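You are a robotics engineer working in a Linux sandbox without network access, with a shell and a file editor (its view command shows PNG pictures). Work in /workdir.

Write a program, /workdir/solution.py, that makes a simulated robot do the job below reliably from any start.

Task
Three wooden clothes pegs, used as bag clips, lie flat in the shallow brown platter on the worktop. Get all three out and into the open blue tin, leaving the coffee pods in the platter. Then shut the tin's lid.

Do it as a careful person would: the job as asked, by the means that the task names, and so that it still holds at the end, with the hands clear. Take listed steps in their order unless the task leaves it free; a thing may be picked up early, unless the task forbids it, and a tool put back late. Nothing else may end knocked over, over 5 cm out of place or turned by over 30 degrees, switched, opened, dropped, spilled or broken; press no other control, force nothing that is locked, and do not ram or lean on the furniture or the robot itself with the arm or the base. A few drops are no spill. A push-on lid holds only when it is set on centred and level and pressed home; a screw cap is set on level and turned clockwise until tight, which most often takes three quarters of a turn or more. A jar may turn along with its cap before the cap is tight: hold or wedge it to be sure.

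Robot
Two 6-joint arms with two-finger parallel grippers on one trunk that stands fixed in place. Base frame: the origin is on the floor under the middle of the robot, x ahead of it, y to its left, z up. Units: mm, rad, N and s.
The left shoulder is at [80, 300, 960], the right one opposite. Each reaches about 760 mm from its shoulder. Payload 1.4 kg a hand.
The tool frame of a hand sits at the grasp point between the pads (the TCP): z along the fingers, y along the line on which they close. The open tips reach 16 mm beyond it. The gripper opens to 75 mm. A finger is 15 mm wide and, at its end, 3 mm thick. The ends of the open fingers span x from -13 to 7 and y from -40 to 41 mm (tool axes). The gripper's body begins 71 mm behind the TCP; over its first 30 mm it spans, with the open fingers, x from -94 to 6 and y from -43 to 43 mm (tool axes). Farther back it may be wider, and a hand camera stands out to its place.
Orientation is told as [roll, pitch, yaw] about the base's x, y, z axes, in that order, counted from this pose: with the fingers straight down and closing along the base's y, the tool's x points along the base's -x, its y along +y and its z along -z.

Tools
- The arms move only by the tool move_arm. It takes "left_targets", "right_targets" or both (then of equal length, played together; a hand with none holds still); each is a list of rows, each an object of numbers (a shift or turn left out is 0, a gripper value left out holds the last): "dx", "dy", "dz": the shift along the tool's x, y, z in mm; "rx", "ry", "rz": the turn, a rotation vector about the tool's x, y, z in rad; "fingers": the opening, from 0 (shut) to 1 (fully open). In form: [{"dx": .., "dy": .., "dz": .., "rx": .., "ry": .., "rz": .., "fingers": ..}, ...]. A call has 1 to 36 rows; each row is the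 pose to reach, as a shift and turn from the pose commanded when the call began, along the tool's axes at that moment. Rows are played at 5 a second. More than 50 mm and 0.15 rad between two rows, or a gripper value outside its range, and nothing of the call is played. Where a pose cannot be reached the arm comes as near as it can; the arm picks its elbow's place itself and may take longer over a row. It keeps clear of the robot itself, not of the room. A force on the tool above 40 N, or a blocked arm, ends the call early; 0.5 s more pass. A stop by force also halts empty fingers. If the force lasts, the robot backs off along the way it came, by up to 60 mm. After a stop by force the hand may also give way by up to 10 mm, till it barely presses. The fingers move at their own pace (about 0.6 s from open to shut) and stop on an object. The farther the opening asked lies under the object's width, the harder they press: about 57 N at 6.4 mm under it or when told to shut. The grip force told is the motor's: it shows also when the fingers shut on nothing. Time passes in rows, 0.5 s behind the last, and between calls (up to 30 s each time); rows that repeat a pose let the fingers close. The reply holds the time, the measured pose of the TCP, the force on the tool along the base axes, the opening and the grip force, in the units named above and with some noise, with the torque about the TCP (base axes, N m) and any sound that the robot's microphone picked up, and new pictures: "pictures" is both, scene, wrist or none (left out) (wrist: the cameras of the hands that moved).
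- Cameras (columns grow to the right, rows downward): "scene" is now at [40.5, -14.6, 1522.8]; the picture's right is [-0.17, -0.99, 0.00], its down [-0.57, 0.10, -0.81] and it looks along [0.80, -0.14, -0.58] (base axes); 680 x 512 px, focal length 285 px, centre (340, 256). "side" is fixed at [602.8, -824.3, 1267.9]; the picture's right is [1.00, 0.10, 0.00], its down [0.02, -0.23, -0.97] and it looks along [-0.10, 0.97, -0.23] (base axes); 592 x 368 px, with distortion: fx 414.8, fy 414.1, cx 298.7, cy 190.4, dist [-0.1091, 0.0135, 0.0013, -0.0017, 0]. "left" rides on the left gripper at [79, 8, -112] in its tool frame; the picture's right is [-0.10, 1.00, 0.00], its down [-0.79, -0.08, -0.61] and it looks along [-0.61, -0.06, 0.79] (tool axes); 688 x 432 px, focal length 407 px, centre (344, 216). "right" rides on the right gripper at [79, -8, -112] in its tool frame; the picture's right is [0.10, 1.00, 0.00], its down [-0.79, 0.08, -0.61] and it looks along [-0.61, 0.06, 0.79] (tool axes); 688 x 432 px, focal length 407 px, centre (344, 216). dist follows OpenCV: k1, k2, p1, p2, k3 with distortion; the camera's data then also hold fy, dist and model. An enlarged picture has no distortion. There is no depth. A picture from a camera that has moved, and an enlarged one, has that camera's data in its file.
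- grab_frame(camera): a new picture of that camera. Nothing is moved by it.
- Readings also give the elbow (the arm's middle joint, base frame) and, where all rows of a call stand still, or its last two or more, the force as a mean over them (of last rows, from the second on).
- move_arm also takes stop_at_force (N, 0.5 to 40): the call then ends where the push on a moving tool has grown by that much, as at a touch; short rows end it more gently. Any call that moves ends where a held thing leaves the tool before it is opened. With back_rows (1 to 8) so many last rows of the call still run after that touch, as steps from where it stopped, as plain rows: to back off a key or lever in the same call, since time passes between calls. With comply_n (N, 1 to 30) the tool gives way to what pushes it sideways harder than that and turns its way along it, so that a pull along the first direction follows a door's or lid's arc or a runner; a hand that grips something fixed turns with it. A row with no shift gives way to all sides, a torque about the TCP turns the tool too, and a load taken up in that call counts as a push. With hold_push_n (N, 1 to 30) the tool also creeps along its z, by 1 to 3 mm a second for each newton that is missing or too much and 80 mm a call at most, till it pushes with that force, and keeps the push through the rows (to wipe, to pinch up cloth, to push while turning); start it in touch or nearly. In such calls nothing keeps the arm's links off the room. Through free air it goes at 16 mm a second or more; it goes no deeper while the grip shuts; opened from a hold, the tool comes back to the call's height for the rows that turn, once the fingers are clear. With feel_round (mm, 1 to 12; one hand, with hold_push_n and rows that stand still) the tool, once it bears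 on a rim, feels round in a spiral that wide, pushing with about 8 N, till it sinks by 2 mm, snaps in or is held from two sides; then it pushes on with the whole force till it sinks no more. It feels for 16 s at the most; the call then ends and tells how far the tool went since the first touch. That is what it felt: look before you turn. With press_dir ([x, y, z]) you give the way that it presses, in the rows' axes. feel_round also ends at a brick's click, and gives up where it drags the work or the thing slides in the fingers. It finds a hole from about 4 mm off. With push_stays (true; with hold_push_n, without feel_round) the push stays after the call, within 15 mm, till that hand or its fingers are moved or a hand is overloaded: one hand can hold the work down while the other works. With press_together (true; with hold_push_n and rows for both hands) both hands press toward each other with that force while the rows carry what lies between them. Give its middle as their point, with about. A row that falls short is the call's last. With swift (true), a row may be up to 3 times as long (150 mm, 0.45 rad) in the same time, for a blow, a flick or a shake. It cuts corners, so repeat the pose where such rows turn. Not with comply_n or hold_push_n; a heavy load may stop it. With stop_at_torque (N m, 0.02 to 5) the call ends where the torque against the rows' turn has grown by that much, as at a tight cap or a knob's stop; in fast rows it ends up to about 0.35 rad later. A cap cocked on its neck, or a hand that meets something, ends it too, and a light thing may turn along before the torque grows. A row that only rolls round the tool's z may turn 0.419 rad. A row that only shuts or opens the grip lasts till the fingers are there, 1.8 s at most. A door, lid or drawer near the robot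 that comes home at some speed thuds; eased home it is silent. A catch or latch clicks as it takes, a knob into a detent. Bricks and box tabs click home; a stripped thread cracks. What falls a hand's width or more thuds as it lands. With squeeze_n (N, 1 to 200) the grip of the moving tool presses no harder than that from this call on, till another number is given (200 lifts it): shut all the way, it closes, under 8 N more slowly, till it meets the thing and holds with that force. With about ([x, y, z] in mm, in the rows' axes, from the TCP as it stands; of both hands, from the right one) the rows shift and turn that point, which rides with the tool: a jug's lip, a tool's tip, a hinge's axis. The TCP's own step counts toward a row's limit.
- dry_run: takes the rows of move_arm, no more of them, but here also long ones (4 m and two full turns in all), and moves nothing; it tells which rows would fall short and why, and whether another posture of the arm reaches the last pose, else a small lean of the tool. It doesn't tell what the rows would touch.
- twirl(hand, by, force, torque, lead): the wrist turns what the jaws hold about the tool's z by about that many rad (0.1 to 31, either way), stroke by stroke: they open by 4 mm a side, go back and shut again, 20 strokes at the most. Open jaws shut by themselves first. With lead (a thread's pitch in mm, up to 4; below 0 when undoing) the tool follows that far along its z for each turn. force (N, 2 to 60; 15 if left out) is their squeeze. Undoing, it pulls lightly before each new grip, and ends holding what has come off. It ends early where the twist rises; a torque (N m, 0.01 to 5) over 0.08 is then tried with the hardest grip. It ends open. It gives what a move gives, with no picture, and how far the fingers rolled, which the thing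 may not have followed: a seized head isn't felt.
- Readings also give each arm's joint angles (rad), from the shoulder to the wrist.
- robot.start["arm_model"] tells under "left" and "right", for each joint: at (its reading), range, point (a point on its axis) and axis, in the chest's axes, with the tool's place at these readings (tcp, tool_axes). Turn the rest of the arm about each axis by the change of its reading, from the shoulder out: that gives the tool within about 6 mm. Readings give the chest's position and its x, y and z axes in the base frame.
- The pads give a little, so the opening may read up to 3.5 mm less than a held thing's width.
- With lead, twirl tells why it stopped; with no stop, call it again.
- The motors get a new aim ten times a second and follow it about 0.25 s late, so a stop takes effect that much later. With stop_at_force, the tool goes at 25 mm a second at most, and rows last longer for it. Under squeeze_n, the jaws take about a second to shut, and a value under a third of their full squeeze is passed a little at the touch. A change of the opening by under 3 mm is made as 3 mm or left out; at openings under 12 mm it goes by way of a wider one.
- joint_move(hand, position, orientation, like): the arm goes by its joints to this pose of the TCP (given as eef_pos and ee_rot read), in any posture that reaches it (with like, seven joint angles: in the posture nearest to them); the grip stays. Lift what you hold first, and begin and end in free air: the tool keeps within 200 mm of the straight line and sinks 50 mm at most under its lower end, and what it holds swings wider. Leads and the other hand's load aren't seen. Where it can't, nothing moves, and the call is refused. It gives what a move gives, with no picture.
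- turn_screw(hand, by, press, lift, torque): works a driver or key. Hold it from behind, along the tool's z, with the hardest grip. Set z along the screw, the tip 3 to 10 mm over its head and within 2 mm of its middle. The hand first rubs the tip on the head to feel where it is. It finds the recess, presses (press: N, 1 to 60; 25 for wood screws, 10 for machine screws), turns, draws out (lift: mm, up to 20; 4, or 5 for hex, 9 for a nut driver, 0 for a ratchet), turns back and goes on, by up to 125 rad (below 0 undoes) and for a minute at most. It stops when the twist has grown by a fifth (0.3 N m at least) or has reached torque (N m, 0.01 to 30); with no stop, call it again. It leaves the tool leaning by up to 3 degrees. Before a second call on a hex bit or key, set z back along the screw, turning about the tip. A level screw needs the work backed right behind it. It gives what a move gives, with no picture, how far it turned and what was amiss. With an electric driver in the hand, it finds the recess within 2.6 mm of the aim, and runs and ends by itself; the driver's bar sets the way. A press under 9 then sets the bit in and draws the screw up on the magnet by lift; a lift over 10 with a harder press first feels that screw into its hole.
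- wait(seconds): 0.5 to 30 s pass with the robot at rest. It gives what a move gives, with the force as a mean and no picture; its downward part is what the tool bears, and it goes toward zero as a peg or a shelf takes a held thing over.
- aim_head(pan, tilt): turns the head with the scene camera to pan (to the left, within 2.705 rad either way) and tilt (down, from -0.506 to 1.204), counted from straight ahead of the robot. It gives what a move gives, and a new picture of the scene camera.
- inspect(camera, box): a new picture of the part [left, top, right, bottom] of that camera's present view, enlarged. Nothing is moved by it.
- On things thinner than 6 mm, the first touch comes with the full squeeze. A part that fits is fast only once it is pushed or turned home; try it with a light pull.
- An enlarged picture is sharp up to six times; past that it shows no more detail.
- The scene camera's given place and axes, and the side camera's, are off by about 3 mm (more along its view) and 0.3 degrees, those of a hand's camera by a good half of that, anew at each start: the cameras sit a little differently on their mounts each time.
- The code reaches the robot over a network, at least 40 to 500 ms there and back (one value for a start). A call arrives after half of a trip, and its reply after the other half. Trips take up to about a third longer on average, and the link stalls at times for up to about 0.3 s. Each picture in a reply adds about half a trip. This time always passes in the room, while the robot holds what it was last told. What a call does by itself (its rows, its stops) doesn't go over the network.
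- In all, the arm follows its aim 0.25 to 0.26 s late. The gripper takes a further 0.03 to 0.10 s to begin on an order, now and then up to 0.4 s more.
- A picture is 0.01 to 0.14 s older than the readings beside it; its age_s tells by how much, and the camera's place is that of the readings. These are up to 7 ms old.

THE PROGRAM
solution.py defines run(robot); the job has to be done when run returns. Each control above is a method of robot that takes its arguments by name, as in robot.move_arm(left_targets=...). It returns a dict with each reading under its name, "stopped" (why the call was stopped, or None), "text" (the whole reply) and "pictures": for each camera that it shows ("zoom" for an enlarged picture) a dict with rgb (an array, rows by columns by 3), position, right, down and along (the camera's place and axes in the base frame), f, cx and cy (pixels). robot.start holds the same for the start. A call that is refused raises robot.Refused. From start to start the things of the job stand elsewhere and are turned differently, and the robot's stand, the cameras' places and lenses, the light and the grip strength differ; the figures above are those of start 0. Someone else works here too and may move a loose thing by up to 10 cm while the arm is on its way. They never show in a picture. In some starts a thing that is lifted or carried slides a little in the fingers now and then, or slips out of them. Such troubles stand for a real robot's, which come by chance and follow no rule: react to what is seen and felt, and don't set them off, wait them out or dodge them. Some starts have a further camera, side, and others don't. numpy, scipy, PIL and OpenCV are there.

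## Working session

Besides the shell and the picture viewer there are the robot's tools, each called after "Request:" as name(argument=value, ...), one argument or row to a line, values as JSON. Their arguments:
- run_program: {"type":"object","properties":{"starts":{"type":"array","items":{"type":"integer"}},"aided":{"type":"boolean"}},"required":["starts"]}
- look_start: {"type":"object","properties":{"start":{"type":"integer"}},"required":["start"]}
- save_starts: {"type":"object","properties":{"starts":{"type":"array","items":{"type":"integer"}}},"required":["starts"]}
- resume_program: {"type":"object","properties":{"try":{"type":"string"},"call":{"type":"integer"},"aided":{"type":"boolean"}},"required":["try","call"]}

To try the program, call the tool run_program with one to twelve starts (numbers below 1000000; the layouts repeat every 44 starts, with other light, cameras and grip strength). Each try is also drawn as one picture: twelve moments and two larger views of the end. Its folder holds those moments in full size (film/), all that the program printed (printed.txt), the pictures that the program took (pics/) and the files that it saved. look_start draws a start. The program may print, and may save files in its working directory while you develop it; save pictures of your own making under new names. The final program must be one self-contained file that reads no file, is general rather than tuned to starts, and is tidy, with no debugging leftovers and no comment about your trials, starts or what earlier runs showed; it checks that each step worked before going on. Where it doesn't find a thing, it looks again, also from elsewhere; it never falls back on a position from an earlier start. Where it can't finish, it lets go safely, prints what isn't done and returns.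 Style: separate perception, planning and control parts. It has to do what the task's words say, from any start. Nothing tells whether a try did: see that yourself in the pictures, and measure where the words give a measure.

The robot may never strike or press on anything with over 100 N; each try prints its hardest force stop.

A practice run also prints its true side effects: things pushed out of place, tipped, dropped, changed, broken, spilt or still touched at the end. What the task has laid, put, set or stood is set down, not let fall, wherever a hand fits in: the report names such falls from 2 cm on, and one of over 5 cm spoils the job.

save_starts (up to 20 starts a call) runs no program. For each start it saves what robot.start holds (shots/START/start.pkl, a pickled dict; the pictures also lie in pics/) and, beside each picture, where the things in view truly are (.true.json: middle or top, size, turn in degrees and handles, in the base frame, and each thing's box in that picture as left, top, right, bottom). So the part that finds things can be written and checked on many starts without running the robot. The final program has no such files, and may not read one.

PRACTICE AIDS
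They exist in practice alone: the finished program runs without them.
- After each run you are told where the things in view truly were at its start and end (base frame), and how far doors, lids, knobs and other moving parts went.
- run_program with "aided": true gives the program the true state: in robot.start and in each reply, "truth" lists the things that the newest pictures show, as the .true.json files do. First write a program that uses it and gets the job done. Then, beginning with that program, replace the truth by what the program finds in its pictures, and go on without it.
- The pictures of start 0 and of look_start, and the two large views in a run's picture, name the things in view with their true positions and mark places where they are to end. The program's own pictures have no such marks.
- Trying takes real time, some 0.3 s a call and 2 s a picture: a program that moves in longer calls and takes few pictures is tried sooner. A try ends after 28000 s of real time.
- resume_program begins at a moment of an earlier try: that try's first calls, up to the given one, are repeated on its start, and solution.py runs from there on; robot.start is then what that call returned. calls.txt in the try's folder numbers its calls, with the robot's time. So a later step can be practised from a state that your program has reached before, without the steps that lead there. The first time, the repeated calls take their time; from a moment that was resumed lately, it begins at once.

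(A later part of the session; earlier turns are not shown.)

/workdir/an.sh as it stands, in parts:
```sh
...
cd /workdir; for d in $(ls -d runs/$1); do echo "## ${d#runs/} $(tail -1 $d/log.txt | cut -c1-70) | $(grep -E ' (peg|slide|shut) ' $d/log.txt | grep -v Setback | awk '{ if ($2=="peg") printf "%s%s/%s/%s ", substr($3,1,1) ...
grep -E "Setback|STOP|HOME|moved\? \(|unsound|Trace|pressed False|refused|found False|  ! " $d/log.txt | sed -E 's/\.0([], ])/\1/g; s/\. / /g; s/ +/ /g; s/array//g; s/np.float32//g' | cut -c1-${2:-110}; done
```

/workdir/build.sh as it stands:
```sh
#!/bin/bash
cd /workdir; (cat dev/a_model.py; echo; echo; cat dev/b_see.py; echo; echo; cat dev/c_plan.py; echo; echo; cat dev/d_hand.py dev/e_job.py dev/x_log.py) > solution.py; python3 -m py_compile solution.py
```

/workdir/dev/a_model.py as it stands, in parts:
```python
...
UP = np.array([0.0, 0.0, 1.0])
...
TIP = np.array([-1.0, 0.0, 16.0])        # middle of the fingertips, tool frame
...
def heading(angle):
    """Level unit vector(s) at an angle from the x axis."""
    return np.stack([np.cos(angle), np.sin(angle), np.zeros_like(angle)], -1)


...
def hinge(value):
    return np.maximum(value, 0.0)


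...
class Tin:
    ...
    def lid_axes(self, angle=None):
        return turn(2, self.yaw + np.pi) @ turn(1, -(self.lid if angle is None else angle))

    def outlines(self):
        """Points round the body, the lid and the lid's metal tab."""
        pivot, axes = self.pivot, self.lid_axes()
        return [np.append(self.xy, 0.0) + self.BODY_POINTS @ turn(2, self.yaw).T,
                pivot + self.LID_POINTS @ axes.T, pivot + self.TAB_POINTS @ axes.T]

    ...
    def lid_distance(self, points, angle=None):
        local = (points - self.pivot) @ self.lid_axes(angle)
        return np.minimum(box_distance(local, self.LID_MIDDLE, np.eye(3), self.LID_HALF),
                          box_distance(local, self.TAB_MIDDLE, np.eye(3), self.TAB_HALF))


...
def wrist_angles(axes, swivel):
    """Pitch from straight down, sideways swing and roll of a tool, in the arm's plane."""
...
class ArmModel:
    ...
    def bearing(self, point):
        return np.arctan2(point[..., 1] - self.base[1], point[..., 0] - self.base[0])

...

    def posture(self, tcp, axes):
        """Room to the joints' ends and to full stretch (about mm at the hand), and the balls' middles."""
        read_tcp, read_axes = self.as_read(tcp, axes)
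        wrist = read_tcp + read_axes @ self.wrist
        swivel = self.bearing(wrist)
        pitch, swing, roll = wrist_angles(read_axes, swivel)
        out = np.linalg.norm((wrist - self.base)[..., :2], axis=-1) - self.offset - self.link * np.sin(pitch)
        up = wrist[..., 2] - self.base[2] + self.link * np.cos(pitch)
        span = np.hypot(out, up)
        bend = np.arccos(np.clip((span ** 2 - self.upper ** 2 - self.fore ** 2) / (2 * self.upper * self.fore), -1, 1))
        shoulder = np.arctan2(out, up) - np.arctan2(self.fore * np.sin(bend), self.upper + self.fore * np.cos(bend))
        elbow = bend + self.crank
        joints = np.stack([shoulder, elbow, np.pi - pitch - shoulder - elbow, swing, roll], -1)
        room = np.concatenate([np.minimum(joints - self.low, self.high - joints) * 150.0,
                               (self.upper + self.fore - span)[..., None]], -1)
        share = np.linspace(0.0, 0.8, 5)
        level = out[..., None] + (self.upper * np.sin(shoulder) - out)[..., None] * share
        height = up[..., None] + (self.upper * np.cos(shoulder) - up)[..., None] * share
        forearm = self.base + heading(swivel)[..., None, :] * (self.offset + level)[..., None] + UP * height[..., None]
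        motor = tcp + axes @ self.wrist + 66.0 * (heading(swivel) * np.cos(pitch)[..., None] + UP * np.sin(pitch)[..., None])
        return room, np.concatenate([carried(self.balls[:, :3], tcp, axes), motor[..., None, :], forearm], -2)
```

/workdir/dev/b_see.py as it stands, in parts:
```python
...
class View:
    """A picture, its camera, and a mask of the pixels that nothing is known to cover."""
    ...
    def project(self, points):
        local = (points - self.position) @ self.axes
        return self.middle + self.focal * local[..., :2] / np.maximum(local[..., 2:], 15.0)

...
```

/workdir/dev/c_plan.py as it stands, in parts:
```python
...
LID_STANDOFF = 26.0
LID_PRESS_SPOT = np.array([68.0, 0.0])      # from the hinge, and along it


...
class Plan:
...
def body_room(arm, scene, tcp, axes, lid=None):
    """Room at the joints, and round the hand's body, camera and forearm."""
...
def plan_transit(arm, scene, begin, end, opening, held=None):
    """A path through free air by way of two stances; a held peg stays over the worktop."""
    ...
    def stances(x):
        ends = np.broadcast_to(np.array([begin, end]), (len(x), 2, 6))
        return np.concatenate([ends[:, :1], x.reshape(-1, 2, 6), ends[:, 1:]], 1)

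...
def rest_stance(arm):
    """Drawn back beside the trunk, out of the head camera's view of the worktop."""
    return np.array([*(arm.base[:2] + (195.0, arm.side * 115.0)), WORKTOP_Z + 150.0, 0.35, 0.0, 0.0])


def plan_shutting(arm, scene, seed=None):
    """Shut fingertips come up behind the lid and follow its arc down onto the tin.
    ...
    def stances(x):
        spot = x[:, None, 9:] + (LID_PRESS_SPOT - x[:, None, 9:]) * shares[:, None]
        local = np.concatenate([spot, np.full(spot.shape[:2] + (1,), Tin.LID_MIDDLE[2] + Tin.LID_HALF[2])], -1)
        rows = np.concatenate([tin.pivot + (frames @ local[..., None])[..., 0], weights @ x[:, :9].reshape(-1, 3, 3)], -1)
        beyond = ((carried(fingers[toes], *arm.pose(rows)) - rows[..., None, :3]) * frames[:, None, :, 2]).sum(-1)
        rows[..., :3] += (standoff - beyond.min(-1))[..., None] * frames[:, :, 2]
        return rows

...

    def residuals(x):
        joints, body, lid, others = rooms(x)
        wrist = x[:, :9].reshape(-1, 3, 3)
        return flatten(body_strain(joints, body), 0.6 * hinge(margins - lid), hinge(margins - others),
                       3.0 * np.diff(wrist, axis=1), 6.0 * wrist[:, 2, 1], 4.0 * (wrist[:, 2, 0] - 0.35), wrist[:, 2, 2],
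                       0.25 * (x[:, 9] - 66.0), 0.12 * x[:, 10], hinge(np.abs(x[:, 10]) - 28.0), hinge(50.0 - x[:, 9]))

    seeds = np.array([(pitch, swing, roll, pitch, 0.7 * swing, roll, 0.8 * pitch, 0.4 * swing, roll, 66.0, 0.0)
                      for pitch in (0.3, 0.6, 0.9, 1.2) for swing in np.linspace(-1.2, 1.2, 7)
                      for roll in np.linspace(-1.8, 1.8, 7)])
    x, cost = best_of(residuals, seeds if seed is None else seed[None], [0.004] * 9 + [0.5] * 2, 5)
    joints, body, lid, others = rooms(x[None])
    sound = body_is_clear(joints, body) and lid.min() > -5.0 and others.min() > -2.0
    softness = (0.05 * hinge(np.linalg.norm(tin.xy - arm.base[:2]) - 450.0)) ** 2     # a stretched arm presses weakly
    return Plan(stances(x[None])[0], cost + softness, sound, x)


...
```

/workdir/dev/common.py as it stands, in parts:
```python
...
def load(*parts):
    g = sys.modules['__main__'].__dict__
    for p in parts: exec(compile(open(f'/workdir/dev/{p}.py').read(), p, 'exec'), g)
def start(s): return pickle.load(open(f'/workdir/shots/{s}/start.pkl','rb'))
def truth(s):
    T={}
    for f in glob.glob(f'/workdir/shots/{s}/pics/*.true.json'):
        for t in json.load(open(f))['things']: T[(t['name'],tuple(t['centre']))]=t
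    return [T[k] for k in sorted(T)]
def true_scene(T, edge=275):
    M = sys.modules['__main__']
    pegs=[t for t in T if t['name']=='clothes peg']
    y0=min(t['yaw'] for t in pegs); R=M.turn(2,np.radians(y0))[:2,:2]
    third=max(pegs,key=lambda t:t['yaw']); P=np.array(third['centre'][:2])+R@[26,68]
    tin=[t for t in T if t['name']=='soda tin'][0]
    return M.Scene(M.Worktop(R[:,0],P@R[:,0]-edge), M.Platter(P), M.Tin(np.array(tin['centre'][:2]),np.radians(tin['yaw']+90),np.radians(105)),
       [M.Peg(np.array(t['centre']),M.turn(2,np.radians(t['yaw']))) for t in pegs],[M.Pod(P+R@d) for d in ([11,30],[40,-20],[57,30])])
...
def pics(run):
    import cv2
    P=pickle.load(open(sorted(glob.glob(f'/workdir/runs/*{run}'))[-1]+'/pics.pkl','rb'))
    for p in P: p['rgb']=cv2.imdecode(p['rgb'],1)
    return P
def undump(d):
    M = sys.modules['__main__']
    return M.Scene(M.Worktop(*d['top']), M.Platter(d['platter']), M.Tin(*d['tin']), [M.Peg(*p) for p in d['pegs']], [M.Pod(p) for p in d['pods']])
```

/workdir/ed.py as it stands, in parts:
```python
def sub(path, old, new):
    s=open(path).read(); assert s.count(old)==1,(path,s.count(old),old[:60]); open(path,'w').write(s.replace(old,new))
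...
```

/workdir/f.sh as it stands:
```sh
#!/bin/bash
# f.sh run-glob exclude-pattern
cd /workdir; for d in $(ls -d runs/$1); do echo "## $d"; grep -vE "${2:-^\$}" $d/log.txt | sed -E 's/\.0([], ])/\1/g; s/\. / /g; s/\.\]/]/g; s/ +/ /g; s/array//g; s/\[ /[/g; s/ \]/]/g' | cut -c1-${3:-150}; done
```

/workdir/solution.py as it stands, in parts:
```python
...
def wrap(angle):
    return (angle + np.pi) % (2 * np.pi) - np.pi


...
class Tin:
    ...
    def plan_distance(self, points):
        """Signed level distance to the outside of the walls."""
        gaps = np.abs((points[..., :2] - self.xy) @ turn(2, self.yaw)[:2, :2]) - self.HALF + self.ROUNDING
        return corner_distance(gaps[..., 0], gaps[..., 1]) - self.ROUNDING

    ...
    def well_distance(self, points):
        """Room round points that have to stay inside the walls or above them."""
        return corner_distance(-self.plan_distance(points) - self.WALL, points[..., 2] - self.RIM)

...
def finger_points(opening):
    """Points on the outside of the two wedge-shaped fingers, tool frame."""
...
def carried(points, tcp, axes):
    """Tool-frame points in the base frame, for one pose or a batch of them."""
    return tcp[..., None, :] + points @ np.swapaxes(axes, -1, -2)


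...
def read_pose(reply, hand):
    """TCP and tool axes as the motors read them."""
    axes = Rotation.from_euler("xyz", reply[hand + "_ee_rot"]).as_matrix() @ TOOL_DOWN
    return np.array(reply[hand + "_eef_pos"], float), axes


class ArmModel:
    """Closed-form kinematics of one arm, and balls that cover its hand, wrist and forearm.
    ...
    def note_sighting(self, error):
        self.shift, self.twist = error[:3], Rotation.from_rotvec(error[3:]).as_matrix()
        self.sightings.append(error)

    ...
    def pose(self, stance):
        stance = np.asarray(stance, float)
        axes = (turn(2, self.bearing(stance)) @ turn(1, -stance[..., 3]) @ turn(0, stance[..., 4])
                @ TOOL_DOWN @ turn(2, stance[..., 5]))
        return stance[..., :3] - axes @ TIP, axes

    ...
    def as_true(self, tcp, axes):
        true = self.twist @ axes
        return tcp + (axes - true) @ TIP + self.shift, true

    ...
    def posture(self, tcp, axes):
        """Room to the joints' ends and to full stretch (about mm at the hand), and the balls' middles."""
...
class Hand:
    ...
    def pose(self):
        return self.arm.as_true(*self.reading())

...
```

View /workdir/pics/m.png

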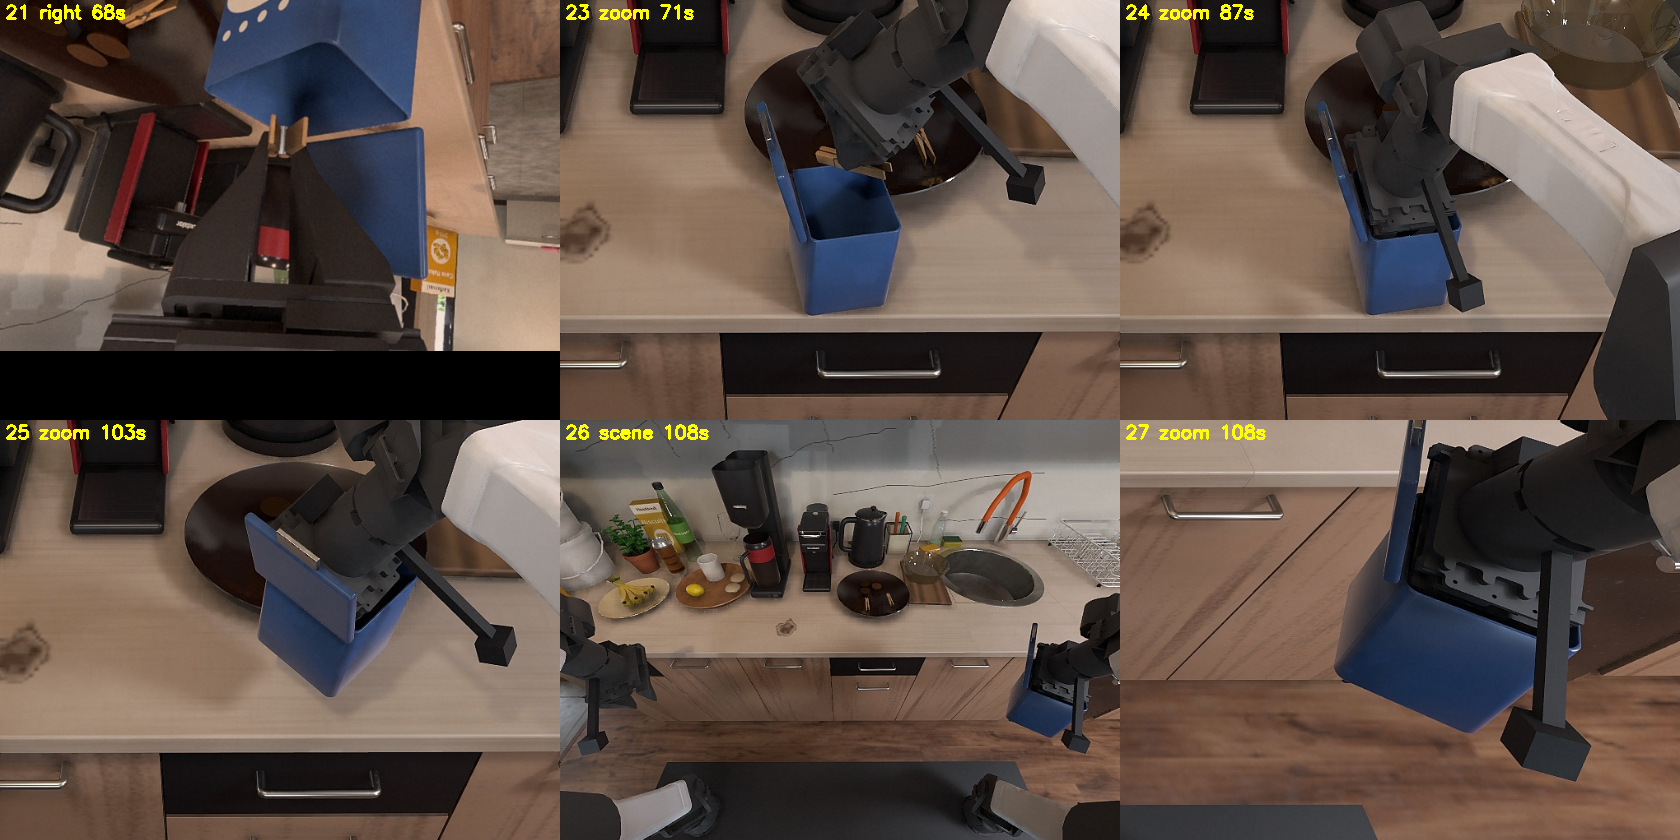

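```bash
cd /workdir && cat > t8.py <<'E'
import sys,pickle,glob,numpy as np
import solution as S
from solution import *
np.set_printoptions(precision=1,suppress=True,linewidth=200)
st=pickle.load(open('shots/0/start.pkl','rb'))
for d in sorted(glob.glob('runs/'+sys.argv[1])):
    P=pickle.load(open(d+'/pics.pkl','rb'))
    for i,p in enumerate(P):
        if p['cam']!='zoom' or not p['scene']: continue
        sc=p['scene']; tin=Tin(*sc['tin'])
        for h in ('left','right'):
            arm=ArmModel(st,h)
            if sc['err'][h]: arm.note_sighting(sc['err'][h][-1])
            tcp,axes=arm.as_true(*read_pose(p['reply'],h))
            if tcp[2]<990 and tin.plan_distance(tcp)<0 and tin.lid>1:
                f=finger_points(21.0); pts=carried(f,tcp,axes); w=tin.well_distance(pts); k=np.argsort(w)[:3]
                ya=np.degrees(wrap(2*(np.arctan2(axes[1,1],axes[0,1])-tin.yaw))/2)
                # room each side along closing axis
                a=w[f[:,1]>0].min(); b=w[f[:,1]<0].min()
                print(d[-8:],i,h[0],f"z{tcp[2]:.0f} tilt{np.degrees(np.arccos(-axes[2,2])):.0f} lean{np.degrees(np.arcsin(axes[2,1])):.0f} ya{ya:.0f} sides {a:.1f} {b:.1f}",[(tuple(f[j].round().astype(int).tolist()),round(float(w[j]),1)) for j in k], p['reply'][h+'_grip_width'], P[i+1]['reply'][h+'_grip_width'],P[i+1]['reply'][h+'_gripper_force'])
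E
python3 t8.py '021_*' | cut -c1-190
```

```text
start100 39 l z944 tilt10 lean0 ya-1 sides 6.3 6.0 [((7, -34, -54), 6.0), ((7, 34, -54), 6.3), ((-32, -33, -48), 6.5)] 11.2 21.2 0.0
start100 67 l z938 tilt17 lean1 ya1 sides 6.3 4.8 [((7, -34, -61), 4.8), ((7, -34, -54), 5.0), ((-59, -31, -40), 5.6)] 11.2 21.2 0.0
start100 93 l z953 tilt17 lean1 ya0 sides 7.9 6.5 [((7, -33, -48), 6.5), ((7, 33, -48), 7.9), ((7, -31, -40), 8.8)] 11.5 21.2 0.0
start104 24 r z940 tilt22 lean6 ya6 sides 6.2 4.3 [((7, -34, -61), 4.3), ((7, -34, -54), 5.2), ((7, -34, -71), 5.3)] 11.5 17.1 0.0
start106 23 l z949 tilt16 lean-2 ya-1 sides 7.3 6.3 [((7, -33, -48), 6.3), ((7, -34, -54), 7.2), ((7, 34, -54), 7.3)] 11.6 20.5 0.1
start106 50 l z947 tilt14 lean-2 ya-1 sides 7.0 5.8 [((7, -33, -48), 5.8), ((7, -34, -54), 6.7), ((7, 34, -54), 7.0)] 11.3 21.3 0.1
start107 29 l z944 tilt16 lean-10 ya-2 sides 6.5 5.4 [((7, -33, -48), 5.4), ((7, -31, -40), 6.4), ((-70, 33, -48), 6.5)] 11.5 21.5 0.1
start107 59 l z951 tilt9 lean-6 ya-3 sides 6.3 6.3 [((-26, -31, -40), 6.3), ((-59, 31, -40), 6.3), ((-51, -28, -32), 6.6)] 11.5 21.5 0.1
start107 87 l z950 tilt17 lean-7 ya0 sides 6.0 7.5 [((7, 34, -54), 6.0), ((7, -33, -48), 7.5), ((7, 33, -48), 7.6)] 11.5 20.5 0.0
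start108 32 r z938 tilt30 lean-2 ya3 sides 4.0 6.3 [((-32, 33, -48), 4.0), ((7, 34, -54), 5.1), ((7, 34, -61), 5.1)] 11.0 21.1 0.1
start108 55 r z932 tilt28 lean-2 ya2 sides 5.5 4.7 [((-59, -31, -40), 4.7), ((7, -34, -54), 4.7), ((7, -34, -61), 4.8)] 11.0 21.1 0.1
start108 76 r z938 tilt31 lean-2 ya4 sides 4.9 5.6 [((-32, 33, -48), 4.9), ((7, -34, -61), 5.6), ((7, -34, -54), 5.6)] 11.0 21.1 0.0
start109 29 l z945 tilt13 lean-0 ya-2 sides 5.5 5.7 [((7, 34, -54), 5.5), ((7, -34, -54), 5.7), ((7, 33, -48), 6.8)] 11.2 21.3 0.0
start109 60 l z947 tilt14 lean3 ya0 sides 6.0 6.1 [((7, 33, -48), 6.0), ((7, -34, -54), 6.1), ((7, 34, -54), 7.1)] 11.5 21.3 0.1
start109 76 r z973 tilt45 lean-3 ya32 sides 4.9 5.2 [((7, 33, -48), 4.9), ((7, 31, -40), 5.1), ((7, -31, -40), 5.2)] 11.2 21.3 0.0
start111 23 l z945 tilt13 lean-1 ya-2 sides 7.0 5.5 [((7, -34, -54), 5.5), ((7, -33, -48), 6.2), ((-32, -33, -48), 6.8)] 11.4 21.3 0.0
start111 51 l z944 tilt10 lean-1 ya1 sides 5.2 7.0 [((7, 34, -54), 5.2), ((-32, 33, -48), 5.7), ((7, 33, -48), 6.4)] 11.4 21.3 0.0
start111 76 l z951 tilt19 lean-7 ya-2 sides 6.2 6.5 [((7, 34, -54), 6.2), ((7, -33, -48), 6.5), ((7, -31, -40), 6.9)] 11.8 20.5 0.0
start112 19 r z945 tilt20 lean12 ya2 sides 6.4 5.1 [((7, -34, -61), 5.1), ((7, 33, -48), 6.4), ((7, -34, -54), 6.6)] 11.2 21.3 0.0
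start112 40 r z937 tilt29 lean3 ya-2 sides 4.6 7.0 [((7, 34, -54), 4.6), ((7, 34, -61), 4.8), ((7, 34, -71), 5.6)] 11.2 21.3 0.0
start112 66 l z943 tilt15 lean-1 ya-1 sides 3.9 4.9 [((-59, 31, -40), 3.9), ((-59, -31, -40), 4.9), ((7, -34, -54), 5.0)] 11.2 21.3 0.0
start113 22 l z946 tilt22 lean15 ya1 sides 6.8 5.7 [((7, -34, -61), 5.7), ((-38, -34, -54), 5.9), ((-59, -31, -40), 6.0)] 11.2 21.2 0.0
start113 45 l z948 tilt22 lean14 ya2 sides 5.7 6.1 [((7, 31, -40), 5.7), ((-59, -31, -40), 6.1), ((7, 28, -32), 6.2)] 11.2 21.2 0.0
start113 90 l z946 tilt23 lean14 ya-1 sides 6.0 5.3 [((-38, -34, -54), 5.3), ((7, 33, -48), 6.0), ((-59, -31, -40), 6.0)] 11.2 21.2 0.0
_start89 32 r z939 tilt21 lean-1 ya1 sides 4.4 4.6 [((-59, 31, -40), 4.4), ((-59, -31, -40), 4.6), ((7, -34, -54), 5.7)] 11.2 21.2 0.1
_start89 54 r z940 tilt30 lean-3 ya2 sides 5.4 3.7 [((-51, -28, -32), 3.7), ((7, -34, -54), 4.7), ((7, -34, -61), 4.9)] 11.0 21.2 0.1
_start89 77 r z938 tilt27 lean-4 ya1 sides 5.5 5.8 [((7, 34, -71), 5.5), ((7, -34, -54), 5.8), ((7, 34, -61), 6.0)] 11.0 21.2 0.0
_start96 41 r z968 tilt32 lean-13 ya-0 sides 7.5 7.3 [((7, -28, -32), 7.3), ((7, 33, -48), 7.5), ((7, -26, -24), 7.6)] 11.3 21.5 0.0
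_start96 69 r z967 tilt31 lean-12 ya0 sides 6.6 4.7 [((7, -28, -32), 4.7), ((7, -26, -24), 5.0), ((7, -23, -16), 6.0)] 11.6 21.5 0.1
```

```bash
cd /workdir && grep -h "pressed" runs/019*/log.txt runs/02*/log.txt | sed -E 's/\.0([], ])/\1/g; s/\. / /g; s/ +/ /g' | cut -d' ' -f3- ; python3 - <<'E'
import pickle,numpy as np
from solution import *
st=pickle.load(open('shots/0/start.pkl','rb'))
a=ArmModel(st,'left'); print(a.base,a.offset,a.upper,a.fore,a.link,a.wrist,a.crank,a.low,a.high)
for pitch in (0,0.2,0.4,0.6,0.8,1.0,1.2):
    for roll in (0,):
        r=np.arange(300,800.)
        s=np.zeros((len(r),6)); s[:,0]=a.base[0]+r; s[:,1]=a.base[1]; s[:,2]=1002; s[:,3]=pitch; s[:,5]=roll
        room,_=a.posture(*a.pose(s))
        print(pitch,roll,[ (m, r[room.min(1)>m].max() if (room.min(1)>m).any() else None) for m in (0,3,6,12)])
E
```

```text
True [ 4.3 -3.2 5.1] pitch 0.43 3 [[21 -4 1 4 2 -0 -4 5 -0.]]
True [0.2 2.2 0.6] pitch 0.47 5 [[35 -7 2 8 2 -1 -5 7 1.]]
True [-2.5 0.5 4.7] pitch 0.68 12 [[84 -1 -0 7 3 -1 -7 14 -0.]]
True [ 1.5 -0.5 6.9] pitch 0.42 0 []
True [4.7 2.2 3.6] pitch 0.98 6 [[42 6 5 7 3 3 -4 8 -0.]]
True [ 3.7 -0.7 3.4] pitch 0.45 6 [[42 -1 -0 10 4 -1 -4 11 1.]]
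True [1.7 0.1 4.1] pitch 0.4 4 [[28 -6 2 10 1 0 -4 4 0.]]
True [1.9 2.4 7.9] pitch 0.68 13 [[91 -1 -0 14 4 3 -8 16 2.]]
True [ 2.3 -2.3 4.7] pitch 0.43 3 [[21 -4 1 8 2 -3 -3 5 -1.]]
True [-2.8 -4 3 ] pitch 0.49 6 [[42 -0 1 12 2 -1 -5 8 -2.]]
True [0.3 3 6.2] pitch 0.44 6 [[42 1 -2 12 1 2 -5 8 2.]]
True [4.8 4.2 5.5] pitch 0.43 3 [[21 -0 -1 7 3 3 -3 6 0.]]
True [ 2.3 -1.3 -0.2] pitch 0.4 5 [[35 1 0 12 1 -0 -5 5 0.]]
True [ 0.9 -0.6 1.8] pitch 0.39 1 [[ 7 4 1 7 0 -0 -2 1 -0.]]
True [ 0.9 -1.1 1.9] pitch 0.46 7 [[49 -3 1 12 3 -1 -6 12 -2.]]
True [ 1.7 -1.4 0.8] pitch 0.39 5 [[35 1 0 12 1 -0 -4 5 0.]]
True [ 0.8 -2.4 8.2] pitch 0.48 6 [[42 -3 2 11 2 -2 -5 8 -2.]]
True [6.2 1.2 2.2] pitch 0.43 5 [[35 -1 0 11 3 0 -5 8 1.]]
True [-2.1 0.9 4 ] pitch 0.42 2 [[14 -1 -0 5 0 -0 -3 2 0.]]
True [ 1.3 -0.5 3.3] pitch 0.6 10 [[70 -0 -2 13 2 4 -7 11 1.]]
True [ 2.3 -1.5 1.5] pitch 0.43 0 []
True [ 3.3 -1.6 3.2] pitch 0.42 4 [[28 -7 2 7 3 1 -3 4 0.]]
True [ 3 -2.5 2.6] pitch 0.43 7 [[49 -0 2 15 2 -2 -4 10 -1.]]
True [-0 -0.9 3.8] pitch 0.45 5 [[35 -7 2 10 1 -0 -5 5 0.]]
True [1.7 2.9 7.2] pitch 0.47 6 [[42 -0 -1 12 2 2 -5 7 1.]]
False [16.8 -6.3 12.5] pitch 0.84 12 [[84 3 -2 12 5 -3 -6 18 1.]]
False [11.5 -4.9 4.7] pitch 0.82 12 [[84 3 -0 10 3 -1 -5 16 1.]]
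False [11 -4.9 5.1] pitch 0.82 12 [[84 -1 -1 11 2 -1 -5 16 1.]]
False [14.5 -6.2 7.4] pitch 0.81 13 [[91 -3 2 10 3 -1 -6 17 1.]]
[ 59.8 299.9 960. ] 20.000249998437518 264.03607708038686 252.22571240854887 73.95925093117222 [ -44.     0.  -166.3] 0.239999798472055 [-1.5  0.  -1.5 -1.5 -2.1] [2.1 3.1 1.5 1.5 2.1]
0 0 [(0, np.float64(317.0)), (3, np.float64(304.0)), (6, None), (12, None)]
0.2 0 [(0, np.float64(430.0)), (3, np.float64(426.0)), (6, np.float64(422.0)), (12, np.float64(412.0))]
0.4 0 [(0, np.float64(504.0)), (3, np.float64(500.0)), (6, np.float64(496.0)), (12, np.float64(489.0))]
0.6 0 [(0, np.float64(564.0)), (3, np.float64(560.0)), (6, np.float64(557.0)), (12, np.float64(550.0))]
0.8 0 [(0, np.float64(624.0)), (3, np.float64(621.0)), (6, np.float64(617.0)), (12, np.float64(611.0))]
1.0 0 [(0, np.float64(681.0)), (3, np.float64(677.0)), (6, np.float64(674.0)), (12, np.float64(667.0))]
1.2 0 [(0, np.float64(728.0)), (3, np.float64(725.0)), (6, np.float64(722.0)), (12, np.float64(716.0))]
```

```bash
cd /workdir && ./f.sh 021_start96 'tracked|viewpoint|sight|refit|confirm|found|touch True|grip|deep|release' 130 | head -60
```

```text
## runs/021_start96
8 lookout left [731.5 42.1 893.7] True 39 [577.6 134 1107.2 0.7 0.1 1.7]
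28 scene [590.6 24.5] 163 105 [806.1 23.3] [[749, 7], [781, -45], [755, 47]] 3 stowed 0
28 option [('tin', ([-0.7, -210])), ('platter', ([-95 , 0.3]))] [('r', 9, 70), ('r', 11, 71), ('r', 19, 73)]
28 slide tin [-0.7 -210] right True 19 [3 1 0 0.1]
55 at edge [0.4 -0.1 0.9]
62 pinch 7.5 [1.5 0.6 1.7]
79 slid [-0.2 -0.3 0.4]
97 scene [586.1 -181.4] 163 105 [807.9 21.1] [[786, -45], [752, 47], [753, 7]] 3 stowed 0
97 option [('platter', ([-95 , 0.3]))] [('r', 5, 69), ('r', 10, 69), ('r', 13, 72)]
97 slide platter [-95 0.3] left True 0 [12 -1 0 -0]
121 at edge [0.3 -0.7 0.9]
129 pinch 6.4 [0.2 -0.7 -0.2]
137 slid [0.1 -0.5 -0.4]
154 scene [586.5 -180.3] 164 105 [714.4 27.3] [[690, -40], [657, 12], [659, 52]] 3 stowed 0
154 peg right [659.4 51.8 891] -1 13 241 66
237 scene [586.7 -180] 164 105 [714.5 27.3] [[689, -40], [657, 12]] 3 stowed 1
237 peg right [656.8 11.9 891] -1 5 287 67
326 scene [586.7 -180.8] 164 105 [710.8 25.9] [[686, -42]] 3 stowed 2
326 peg right [686.2 -41.6 891] -19 13 394 96
408 scene [586.8 -179.8] 165 105 [706.2 23.1] [] 3 stowed 3
408 slide platter [99.9 0.2] left True 0 [12 -1 0 -0]
426 at edge [0.6 -0.4 0.8]
433 pinch 6.1 [0.3 -0.6 -1.2]
443 slid [1.1 -0.2 -0.7]
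461 scene [585.6 -180.2] 164 105 [808.4 17.1] [] 3 stowed 3
461 slide tin [5 204.7] right True 19 [3 1 0 0.1]
480 at edge [-0.4 -0.5 0.6]
486 pinch 7.8 [-0.2 -0.3 1]
503 slid [-0.2 -0.4 4.3]
521 scene [587.7 22.5] 165 105 [806.5 17.7] [] 3 stowed 3
521 shut left True 58
566 STOP 471 stopped in row 3 (left hand): the arm was blocked (hand on something outside); the commanded pose is now the measured
566 pressed False [16.8 -6.3 12.5] pitch 0.84 12 [[84 3 -2 12 5 -3 -6 18 1]]
569 ! 474 left hand out of reach, approached as far as the arm can: row 1 (row 1: the arm is stretched; short by 13 mm and 0 rad)
579 scene [589.7 22.1] 165 0 [807.2 17.1] [] 3 stowed 3
579 shut left True 60
622 STOP 516 stopped in row 3 (left hand): the arm was blocked (hand on something outside); the commanded pose is now the measured
622 pressed False [11.5 -4.9 4.7] pitch 0.82 12 [[84 3 -0 10 3 -1 -5 16 1]]
634 scene [589.7 22.3] 165 0 [807.2 17.3] [] 3 stowed 3
634 shut left True 60
676 STOP 560 stopped in row 3 (left hand): the arm was blocked (hand on something outside); the commanded pose is now the measured
676 pressed False [11 -4.9 5.1] pitch 0.82 12 [[84 -1 -1 11 2 -1 -5 16 1]]
678 ! 563 left hand out of reach, approached as far as the arm can: row 1 (row 1: the arm is stretched; short by 6 mm and 0 rad)
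688 scene [590.3 22.2] 165 0 [807.2 17.2] [] 3 stowed 3
688 shut left True 60
732 STOP 606 stopped in row 3 (left hand): the arm was blocked (hand on something outside); the commanded pose is now the measured
732 pressed False [14.5 -6.2 7.4] pitch 0.81 13 [[91 -3 2 10 3 -1 -6 17 1]]
734 ! 609 left hand out of reach, approached as far as the arm can: row 1 (row 1: the arm is stretched; short by 8 mm and 0 rad)
744 scene [590.1 21.6] 164 0 [807.3 17.2] [] 3 stowed 3
Not done: the lid is not shut
```

```bash
cd /workdir && sed -n 452,476p runs/021_start96/calls.txt | tr '\n' ';'; cat > solution.py <<'E'
import numpy as np
from scipy.spatial.transform import Rotation
TD=np.diag([-1.,1,-1])
def run(robot):
    r=robot.start
    def show(r):
        print(r['time_s'],r['left_eef_pos'],r['left_ee_rot'],r['left_force'],r['left_wrist_torque'],r['left_joint angles'],r['stopped'],[l for l in r['text'].splitlines() if not l.startswith(('left','right','time','chest','head'))])
    show(r)
    for k in range(5):
        ax=Rotation.from_euler('xyz',r['left_ee_rot']).as_matrix()@TD
        d=ax.T@np.array([0,0,-1.])
        r=robot.move_arm(left_targets=[{'dx':0}]*15,hold_push_n=20,press_dir=d.tolist(),push_stays=True)
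        show(r)
E
```

```text
452 538.0 s inspect;453 543.3 s move_arm;454 544.6 s move_arm;455 545.9 s move_arm;456 547.2 s move_arm;457 548.2 s move_arm;458 549.3 s move_arm;459 550.6 s move_arm;460 551.9 s move_arm;461 553.1 s move_arm;462 554.4 s move_arm;463 555.6 s move_arm;464 556.9 s move_arm;465 558.2 s move_arm;466 559.4 s move_arm;467 560.7 s move_arm;468 562.0 s move_arm;469 563.2 s move_arm;470 564.5 s move_arm;471 566.2 s move_arm;472 567.1 s move_arm;473 568.0 s move_arm;474 569.0 s move_arm;475 570.0 s move_arm;476 571.2 s move_arm;
```

Request:
resume_program(
  try="021_start96",
  call=458,
)

```text
start 96: the program ran to its end; ended at 569 s after 5 calls; force stops 0; side effects: soda tin is still touched; soda tin lid is still touched; picture: runs/022_start96/film.png
truly, at the start (base frame, mm): clothes peg middle [755.0, 45.0, 891.0], turned 0.0 degrees; soda tin middle [591.0, 23.0, 937.0], turned 71.0 degrees; clothes peg middle [752.0, 5.0, 891.0], turned 0.0 degrees; clothes peg middle [784.0, -48.0, 891.0], turned 8.0 degrees; soda tin lid middle [534.0, 43.0, 1040.0], turned to 105.0 degrees (shut 0.0, open 105.0); coffee maker switch middle [796.0, 410.0, 898.0], turned to -10.0 degrees (shut -10.0, open 10.0); sink left door middle [575.0, -328.0, 494.0], turned to 0.0 degrees (shut 0.0, open 105.0); baking cupboard door middle [575.0, 362.0, 494.0], turned to 0.0 degrees (shut 0.0, open 105.0)
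truly, at the end (base frame, mm): clothes peg middle [623.0, -22.0, 892.0], turned 36.0 degrees; soda tin middle [607.0, -7.0, 939.0], turned 43.0 degrees; clothes peg middle [604.0, -13.0, 891.0], turned 36.0 degrees; clothes peg middle [593.0, 12.0, 890.0], turned 48.0 degrees; soda tin lid middle [606.0, -6.0, 1002.0], turned to -0.0 degrees (shut 0.0, open 105.0); platter middle [811.0, 14.0, 899.0], turned -5.0 degrees; coffee pod middle [824.0, 43.0, 897.0], turned -5.0 degrees; coffee pod middle [849.0, -9.0, 897.0], turned -5.0 degrees; coffee pod middle [870.0, 40.0, 897.0], turned -5.0 degrees; cutlery drawer middle [750.0, 12.0, 728.0], slid to 0.0 (shut 0.0, open 368.0); wooden board middle [910.0, -215.0, 887.0], turned -3.0 degrees; pod machine lid middle [927.0, 250.0, 1123.0], turned to -0.0 degrees (shut 0.0, open 100.0); glass dish middle [950.0, -215.0, 925.0], turned 0.0 degrees; pod coffee machine middle [1020.0, 250.0, 997.0], turned -90.0 degrees
truly, parts that move: soda tin lid turns from 0 (shut) to 105 (open) degrees: 105 at the start, -0 to 105 on the way, -0 at the end; coffee maker switch turns from -10 (shut) to 10 (open) degrees: -10 at the start, -10 to -10 on the way, -10 at the end; sink left door turns from 0 (shut) to 105 (open) degrees: 0 at the start, 0 to 0 on the way, 0 at the end; baking cupboard door turns from 0 (shut) to 105 (open) degrees: 0 at the start, 0 to 0 on the way, 0 at the end; pod machine lid turns from 0 (shut) to 100 (open) degrees: -0 at the start, -0 to -0 on the way, -0 at the end; cutlery drawer slides from 0 (shut) to 368 (open) mm: 0 at the start, 0 to 0 on the way, 0 at the end
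549.3 [613.2, 19.3, 1024.1] [0.021, -0.901, -0.534] [5.1, -3.6, 4.0] [-0.03, 0.06, -0.01] [0.464, 0.848, 0.0, 0.667, 0.726, 1.538, -0.044] None []
553.0 [637.1, 8.7, 1015.4] [0.061, -1.125, -0.562] [4.0, -3.0, 8.9] [-0.05, -0.04, 0.02] [0.463, 0.731, 0.0, 1.073, 0.209, 1.543, -0.042] None []
557.1 [647.0, 5.4, 1010.9] [0.147, -1.347, -0.637] [-5.0, 1.3, -1.5] [-0.03, -0.06, 0.03] [0.461, 0.682, 0.0, 1.361, -0.253, 1.546, -0.038] stopped in row 15 (left hand): the arm was blocked (hand on something outside); the commanded pose is now the measured one ['heard: click', 'stops so far: 1', 'stopped in row 15 (left hand): the arm was blocked (hand on something outside); the commanded pose is now the measured one']
560.8 [654.9, 2.0, 1008.8] [0.569, -1.501, -1.056] [-2.1, 1.3, 10.4] [0.42, 0.79, 0.03] [0.461, 0.716, 0.0, 1.47, -0.555, 1.546, -0.04] None ['stops so far: 1']
565.0 [656.8, 1.2, 1023.3] [2.798, -1.459, 3.007] [0.2, 0.5, 1.0] [-0.08, -0.12, 0.01] [0.461, 0.742, 0.0, 1.534, -0.812, 1.552, -0.037] stopped in row 15 (left hand): the arm was blocked (hand on something outside); the commanded pose is now the measured one ['stops so far: 2', 'stopped in row 15 (left hand): the arm was blocked (hand on something outside); the commanded pose is now the measured one']
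568.6 [656.6, 0.7, 1034.4] [3.049, -1.244, 2.758] [-4.5, 2.2, 12.7] [0.53, 1.31, -0.04] [0.463, 0.831, 0.0, 1.562, -1.145, 1.552, -0.024] None ['stops so far: 2']
```

```bash
cd /workdir && ./build.sh && cat t_lid.py | head -30; cat dev/common.py; ls shots | wc -l
```

```text
import os; os.environ['OMP_NUM_THREADS']='1'; os.environ['OPENBLAS_NUM_THREADS']='1'
import sys; sys.path.insert(0,'dev')
from common import *
load('a_model','c_plan')
for s in range(44):
    st=start(s); sc=true_scene(truth(s)); t0=time.time()
    P=[(plan_shutting(A,sc),A) for A in (ArmModel(st,h) for h in ('left','right'))]
    p,A=min(P,key=lambda p:p[0].cost); t=plan_transit(A,sc,rest_stance(A),p.stances[0],0)
    if p.cost>25 or not (p.sound and t.sound): print(s,round(np.degrees(wrap(sc.tin.yaw))),A.hand,p.sound,[round(q[0].cost) for q in P],p.dbg[0],np.array(p.dbg[1]),t.sound,f'{time.time()-t0:.1f}s')
for s,name,shift in [(13,'platter',(-130,0)),(8,'tin',(0,240)),(8,'tin',(0,-240)),(22,'tin',(0,240)),(22,'tin',(0,-240)),(39,'tin',(10,200)),(39,'tin',(10,-200)),(17,'tin',(0,-100)),(17,'tin',(0,100)),(17,'platter',(-60,0))]:
    st=start(s); sc=true_scene(truth(s))
    for h in ('left','right'):
        p=plan_slide(ArmModel(st,h),sc,name,np.array(shift,float)); print(s,name,shift,h,p.sound,round(p.cost),p.dbg[0],np.array(p.dbg[1]),p.stances[1] if p.sound else '')
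import pickle, json, glob, os, time, sys
import numpy as np
np.set_printoptions(precision=2, suppress=True, linewidth=170)
def load(*parts):
    g = sys.modules['__main__'].__dict__
    for p in parts: exec(compile(open(f'/workdir/dev/{p}.py').read(), p, 'exec'), g)
def start(s): return pickle.load(open(f'/workdir/shots/{s}/start.pkl','rb'))
def truth(s):
    T={}
    for f in glob.glob(f'/workdir/shots/{s}/pics/*.true.json'):
        for t in json.load(open(f))['things']: T[(t['name'],tuple(t['centre']))]=t
    return [T[k] for k in sorted(T)]
def true_scene(T, edge=275):
    M = sys.modules['__main__']
    pegs=[t for t in T if t['name']=='clothes peg']
    y0=min(t['yaw'] for t in pegs); R=M.turn(2,np.radians(y0))[:2,:2]
    third=max(pegs,key=lambda t:t['yaw']); P=np.array(third['centre'][:2])+R@[26,68]
    tin=[t for t in T if t['name']=='soda tin'][0]
    return M.Scene(M.Worktop(R[:,0],P@R[:,0]-edge), M.Platter(P), M.Tin(np.array(tin['centre'][:2]),np.radians(tin['yaw']+90),np.radians(105)),
       [M.Peg(np.array(t['centre']),M.turn(2,np.radians(t['yaw']))) for t in pegs],[M.Pod(P+R@d) for d in ([11,30],[40,-20],[57,30])])
DBG={}

def log(*a): print(*a)
def pics(run):
    import cv2
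    P=pickle.load(open(sorted(glob.glob(f'/workdir/runs/*{run}'))[-1]+'/pics.pkl','rb'))
    for p in P: p['rgb']=cv2.imdecode(p['rgb'],1)
    return P
def undump(d):
    M = sys.modules['__main__']
    return M.Scene(M.Worktop(*d['top']), M.Platter(d['platter']), M.Tin(*d['tin']), [M.Peg(*p) for p in d['pegs']], [M.Pod(p) for p in d['pods']])
44
```

```bash
cd /workdir && cp -r dev dev_bak2 && cat ed.py | head -20 && python3 - <<'E'
from ed import *
sub(A,'''    def posture(self, tcp, axes):''','''    def press_levers(self, tcp, axes):
        """The lever arms by which a push from below on the fingertips bends the wrist's three joints."""
        wrist = tcp + axes @ self.wrist
        out, pitch = heading(self.bearing(wrist)), wrist_angles(axes, self.bearing(wrist))[0][..., None]
        moment = np.cross(tcp + axes @ TIP - wrist, UP)
        joints = np.stack([np.cross(out, UP), out * np.cos(pitch) + UP * np.sin(pitch), axes[..., 2]], -2)
        return np.abs((joints @ moment[..., None])[..., 0] + self.link * np.sin(pitch) * (1.0, 0.0, 0.0))

    def posture(self, tcp, axes):''')
sub(C,'''                       3.0 * np.diff(wrist, axis=1), 6.0 * wrist[:, 2, 1], 4.0 * (wrist[:, 2, 0] - 0.35), wrist[:, 2, 2],
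''','''                       3.0 * np.diff(wrist, axis=1), 3.0 * wrist[:, 2, 1], wrist[:, 2, 2],
                       0.25 * hinge(arm.press_levers(*arm.pose(stances(x)[:, -1])) - STRONG_LEVER),
''')
sub(C,'''LID_PRESS_SPOT = np.array([68.0, 0.0])      # from the hinge, and along it
''','''LID_PRESS_SPOT = np.array([74.0, 0.0])      # from the hinge, and along it
STRONG_LEVER = 80.0                         # on a longer one the soft wrist may give way before the lid's catch does
''')
sub(C,'''    seeds = np.array([(pitch, swing, roll, pitch, 0.7 * swing, roll, 0.8 * pitch, 0.4 * swing, roll, 66.0, 0.0)
                      for pitch in (0.3, 0.6, 0.9, 1.2) for swing in np.linspace(-1.2, 1.2, 7)
                      for roll in np.linspace(-1.8, 1.8, 7)])''','''    seeds = np.array([(pitch, swing, roll, pitch, (swing + last) / 2, roll, 0.8 * pitch, last, roll, 66.0, 0.0)
                      for pitch in (0.3, 0.6, 0.9, 1.2) for swing in np.linspace(-1.2, 1.2, 7)
                      for last in (0.4 * swing, swing) for roll in np.linspace(-1.8, 1.8, 7)])''')
sub(C,'''    softness = (0.05 * hinge(np.linalg.norm(tin.xy - arm.base[:2]) - 450.0)) ** 2     # a stretched arm presses weakly
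    return Plan(stances(x[None])[0], cost + softness, sound, x)''','''    return Plan(stances(x[None])[0], cost, sound, x)''')
E
cat > t_lid.py <<'E'
import os; os.environ['OMP_NUM_THREADS']='1'; os.environ['OPENBLAS_NUM_THREADS']='1'
import sys; sys.path.insert(0,'dev')
from common import *
load('a_model','c_plan')
for s in (list(map(int,sys.argv[1:])) or range(44)):
    st=start(s); sc=true_scene(truth(s)); t0=time.time()
    P=[(plan_shutting(A,sc),A) for A in (ArmModel(st,h) for h in ('left','right'))]
    p,A=min(P,key=lambda p:(not p[0].sound,p[0].cost)); t=plan_transit(A,sc,rest_stance(A),p.stances[0],0)
    lev=A.press_levers(*A.pose(p.stances[-1]))
    if lev.max()>88 or not (p.sound and t.sound): print(s,sc.tin.xy,round(np.degrees(wrap(sc.tin.yaw))),A.hand[0],p.sound,[round(q[0].cost) for q in P],lev.round(),p.stances[0,3:],p.stances[-1,3:],t.sound,f'{time.time()-t0:.1f}s')
E
python3 t_lid.py
```

```text
def sub(path, old, new):
    s=open(path).read(); assert s.count(old)==1,(path,s.count(old),old[:60]); open(path,'w').write(s.replace(old,new))
def between(path, a, b, new):
    s=open(path).read(); i=s.index(a); j=s.index(b,i); open(path,'w').write(s[:i]+new+s[j:])
H,J,C,A,B,X='dev/d_hand.py','dev/e_job.py','dev/c_plan.py','dev/a_model.py','dev/b_see.py','dev/x_log.py'
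0 [545. -63.] 0 r True [128, 43] [80. 78.  2.] [ 1.05  0.83 -1.22] [ 0.55  0.6  -0.8 ] False 1.5s
8 [591.  23.] 161 r True [157, 155] [126.  96.  39.] [ 1.2 -0.8 -1.2] [ 1.02 -0.58 -1.26] True 0.8s
13 [629.  82.] -43 l True [224, 303] [108.  93.  29.] [ 1.19 -0.15  1.43] [0.67 0.34 1.2 ] False 1.6s
20 [426. 102.] -61 r True [20, 13] [92. 83. 25.] [0.9 0.8 0.6] [0.64 0.37 0.6 ] True 1.3s
22 [575.  40.] -162 l True [86, 232] [111.  99.  33.] [0.9  0.39 1.2 ] [0.8  0.46 0.99] True 0.9s
36 [ 598. -141.] 124 r True [1044, 37] [94. 97. 18.] [ 1.2 -0.8 -0. ] [ 0.8  -0.64 -0.01] True 1.2s
```

```bash
cd /workdir && cat > t9.py <<'E'
import os; os.environ['OMP_NUM_THREADS']='1'; os.environ['OPENBLAS_NUM_THREADS']='1'
import sys; sys.path.insert(0,'dev')
from common import *
load('a_model','c_plan')
for s in (8,13,22,36,0):
  st=start(s); sc=true_scene(truth(s)); sc=replace(sc,tin=replace(sc.tin,lid=0.0)); tin=sc.tin
  for h in ('left','right'):
    A=ArmModel(st,h); f=finger_points(0.)
    tip=tin.pivot+tin.lid_axes()@np.array([74,0,7.])
    g=np.array([(*tip,p,sw,r) for p in np.arange(0.2,1.5,0.04) for sw in np.arange(-1.4,1.41,0.07) for r in np.arange(-1.9,1.91,0.1)])
    tcp,ax=A.pose(g); lev=A.press_levers(tcp,ax).max(1); k=np.argsort(lev); 
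    j,b=body_room(A,sc,tcp,ax); pts=carried(f,tcp,ax); pts[...,2]+=(tip[2]-pts[:,f[:,2]>=8,2].min(1))[:,None]
    lid=(tin.lid_distance(pts)-np.minimum(0.2*(8-f[:,2]),8)).min(1)
    for jr in (12,6):
      ok=(j.min(1)>jr)&(b.min(1)>14)&(lid>-2)
      if ok.any():
        i=np.argmin(np.where(ok,lev,1e9)); print(s,h,jr,g[i,3:],lev[i].round(),'tilt below level',np.degrees(np.arcsin(-ax[i,2,2])).round(),j[i].round())
E
python3 t9.py
```

```text
8 left 12 [ 1.28  1.05 -0.3 ] 104.0 tilt below level 8.0 [152.  98. 170.  35. 220.  13.]
8 left 6 [ 1.28  1.05 -0.2 ] 99.0 tilt below level 8.0 [146.  86. 164.  35. 234.   9.]
8 right 12 [1.36 0.98 0.  ] 116.0 tilt below level 7.0 [151. 108. 211.  45. 283.  17.]
8 right 6 [ 1.28  0.98 -0.1 ] 112.0 tilt below level 9.0 [143.  82. 175.  47. 261.   8.]
13 left 12 [ 1.32 -1.05  0.  ] 91.0 tilt below level 7.0 [183. 159. 202.  30. 261.  47.]
13 left 6 [ 1.32 -1.05  0.  ] 91.0 tilt below level 7.0 [183. 159. 202.  30. 261.  47.]
13 right 12 [ 1.48 -0.91  0.1 ] 147.0 tilt below level 3.0 [138.  97. 213.  58. 286.  13.]
13 right 6 [ 1.48 -0.91  0.  ] 142.0 tilt below level 3.0 [132.  86. 218.  57. 301.   9.]
22 left 12 [ 1.32 -1.05  0.1 ] 96.0 tilt below level 7.0 [176. 146. 200.  32. 249.  37.]
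22 left 6 [ 1.32 -1.05  0.1 ] 96.0 tilt below level 7.0 [176. 146. 200.  32. 249.  37.]
22 right 12 [ 1.32  0.98 -0.2 ] 121.0 tilt below level 8.0 [150. 100. 196.  46. 250.  14.]
22 right 6 [ 1.28  0.98 -0.2 ] 117.0 tilt below level 9.0 [142.  81. 174.  47. 246.   7.]
36 left 12 [ 1.4  -0.49  0.  ] 210.0 tilt below level 9.0 [146. 101. 225. 135. 304.  14.]
36 left 6 [ 1.4  -0.56  0.1 ] 203.0 tilt below level 8.0 [139.  87. 229. 123. 289.   9.]
36 right 12 [1.28 0.98 0.2 ] 91.0 tilt below level 9.0 [193. 174. 207.  41. 295.  58.]
36 right 6 [1.28 0.98 0.2 ] 91.0 tilt below level 9.0 [193. 174. 207.  41. 295.  58.]
0 left 12 [1.4  1.12 0.  ] 86.0 tilt below level 4.0 [177. 155. 211.  18. 257.  44.]
0 left 6 [1.4  1.12 0.  ] 86.0 tilt below level 4.0 [177. 155. 211.  18. 257.  44.]
0 right 12 [ 0.52  0.42 -0.1 ] 69.0 tilt below level 52.0 [194.  98.  46. 157. 272.  13.]
0 right 6 [ 0.48 -0.42  0.3 ] 65.0 tilt below level 54.0 [184.  78.  30. 159. 244.   6.]
```

```bash
cd /workdir && cat > t10.py <<'E'
import os,sys; sys.path.insert(0,'dev')
from common import *
load('a_model','b_see')
import cv2
st=start(0); ims=[]
for run,i,h in (('021_start104',24,'right'),('021_start104',27,'right')):
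    p=pics(run)[i]; v=View(p,np.ones(3)); sc=undump(p['scene']); A=ArmModel(st,h); A.note_sighting(p['scene']['err'][h][-1])
    tcp,ax=A.as_true(*read_pose(p['reply'],h)); c=v.project(tcp-ax[:,2]*50); k=3 if i==24 else 1.7
    im=cv2.resize(p['rgb'],None,fx=k,fy=k,interpolation=cv2.INTER_CUBIC); im=np.clip(255*(im/255.)**0.6,0,255).astype(np.uint8)
    f=finger_points(p['reply'][h+'_grip_width']); f=f[f[:,2]<=-40]
    for q in v.project(carried(f,tcp,ax)): cv2.circle(im,tuple(((q+.5)*k).astype(int)),2,(255,0,0),-1)
    body=np.array([(x,y,z) for x in (-94,6) for y in (-43,43) for z in (-71,)],float)
    for q in v.project(carried(body,tcp,ax)): cv2.circle(im,tuple(((q+.5)*k).astype(int)),3,(255,255,0),-1)
    if i==24:
        for q in v.project(sc.tin.outlines()[0][24:]): cv2.circle(im,tuple(((q+.5)*k).astype(int)),2,(0,255,0),-1)
    x,y=((c+.5)*k).astype(int); im=np.pad(im,((300,300),(300,300),(0,0))); ims.append(im[y:y+600,x:x+600])
cv2.imwrite('pics/m.png',np.hstack(ims)[...,::-1])
E
python3 t10.py
```

```text
(no output)
```

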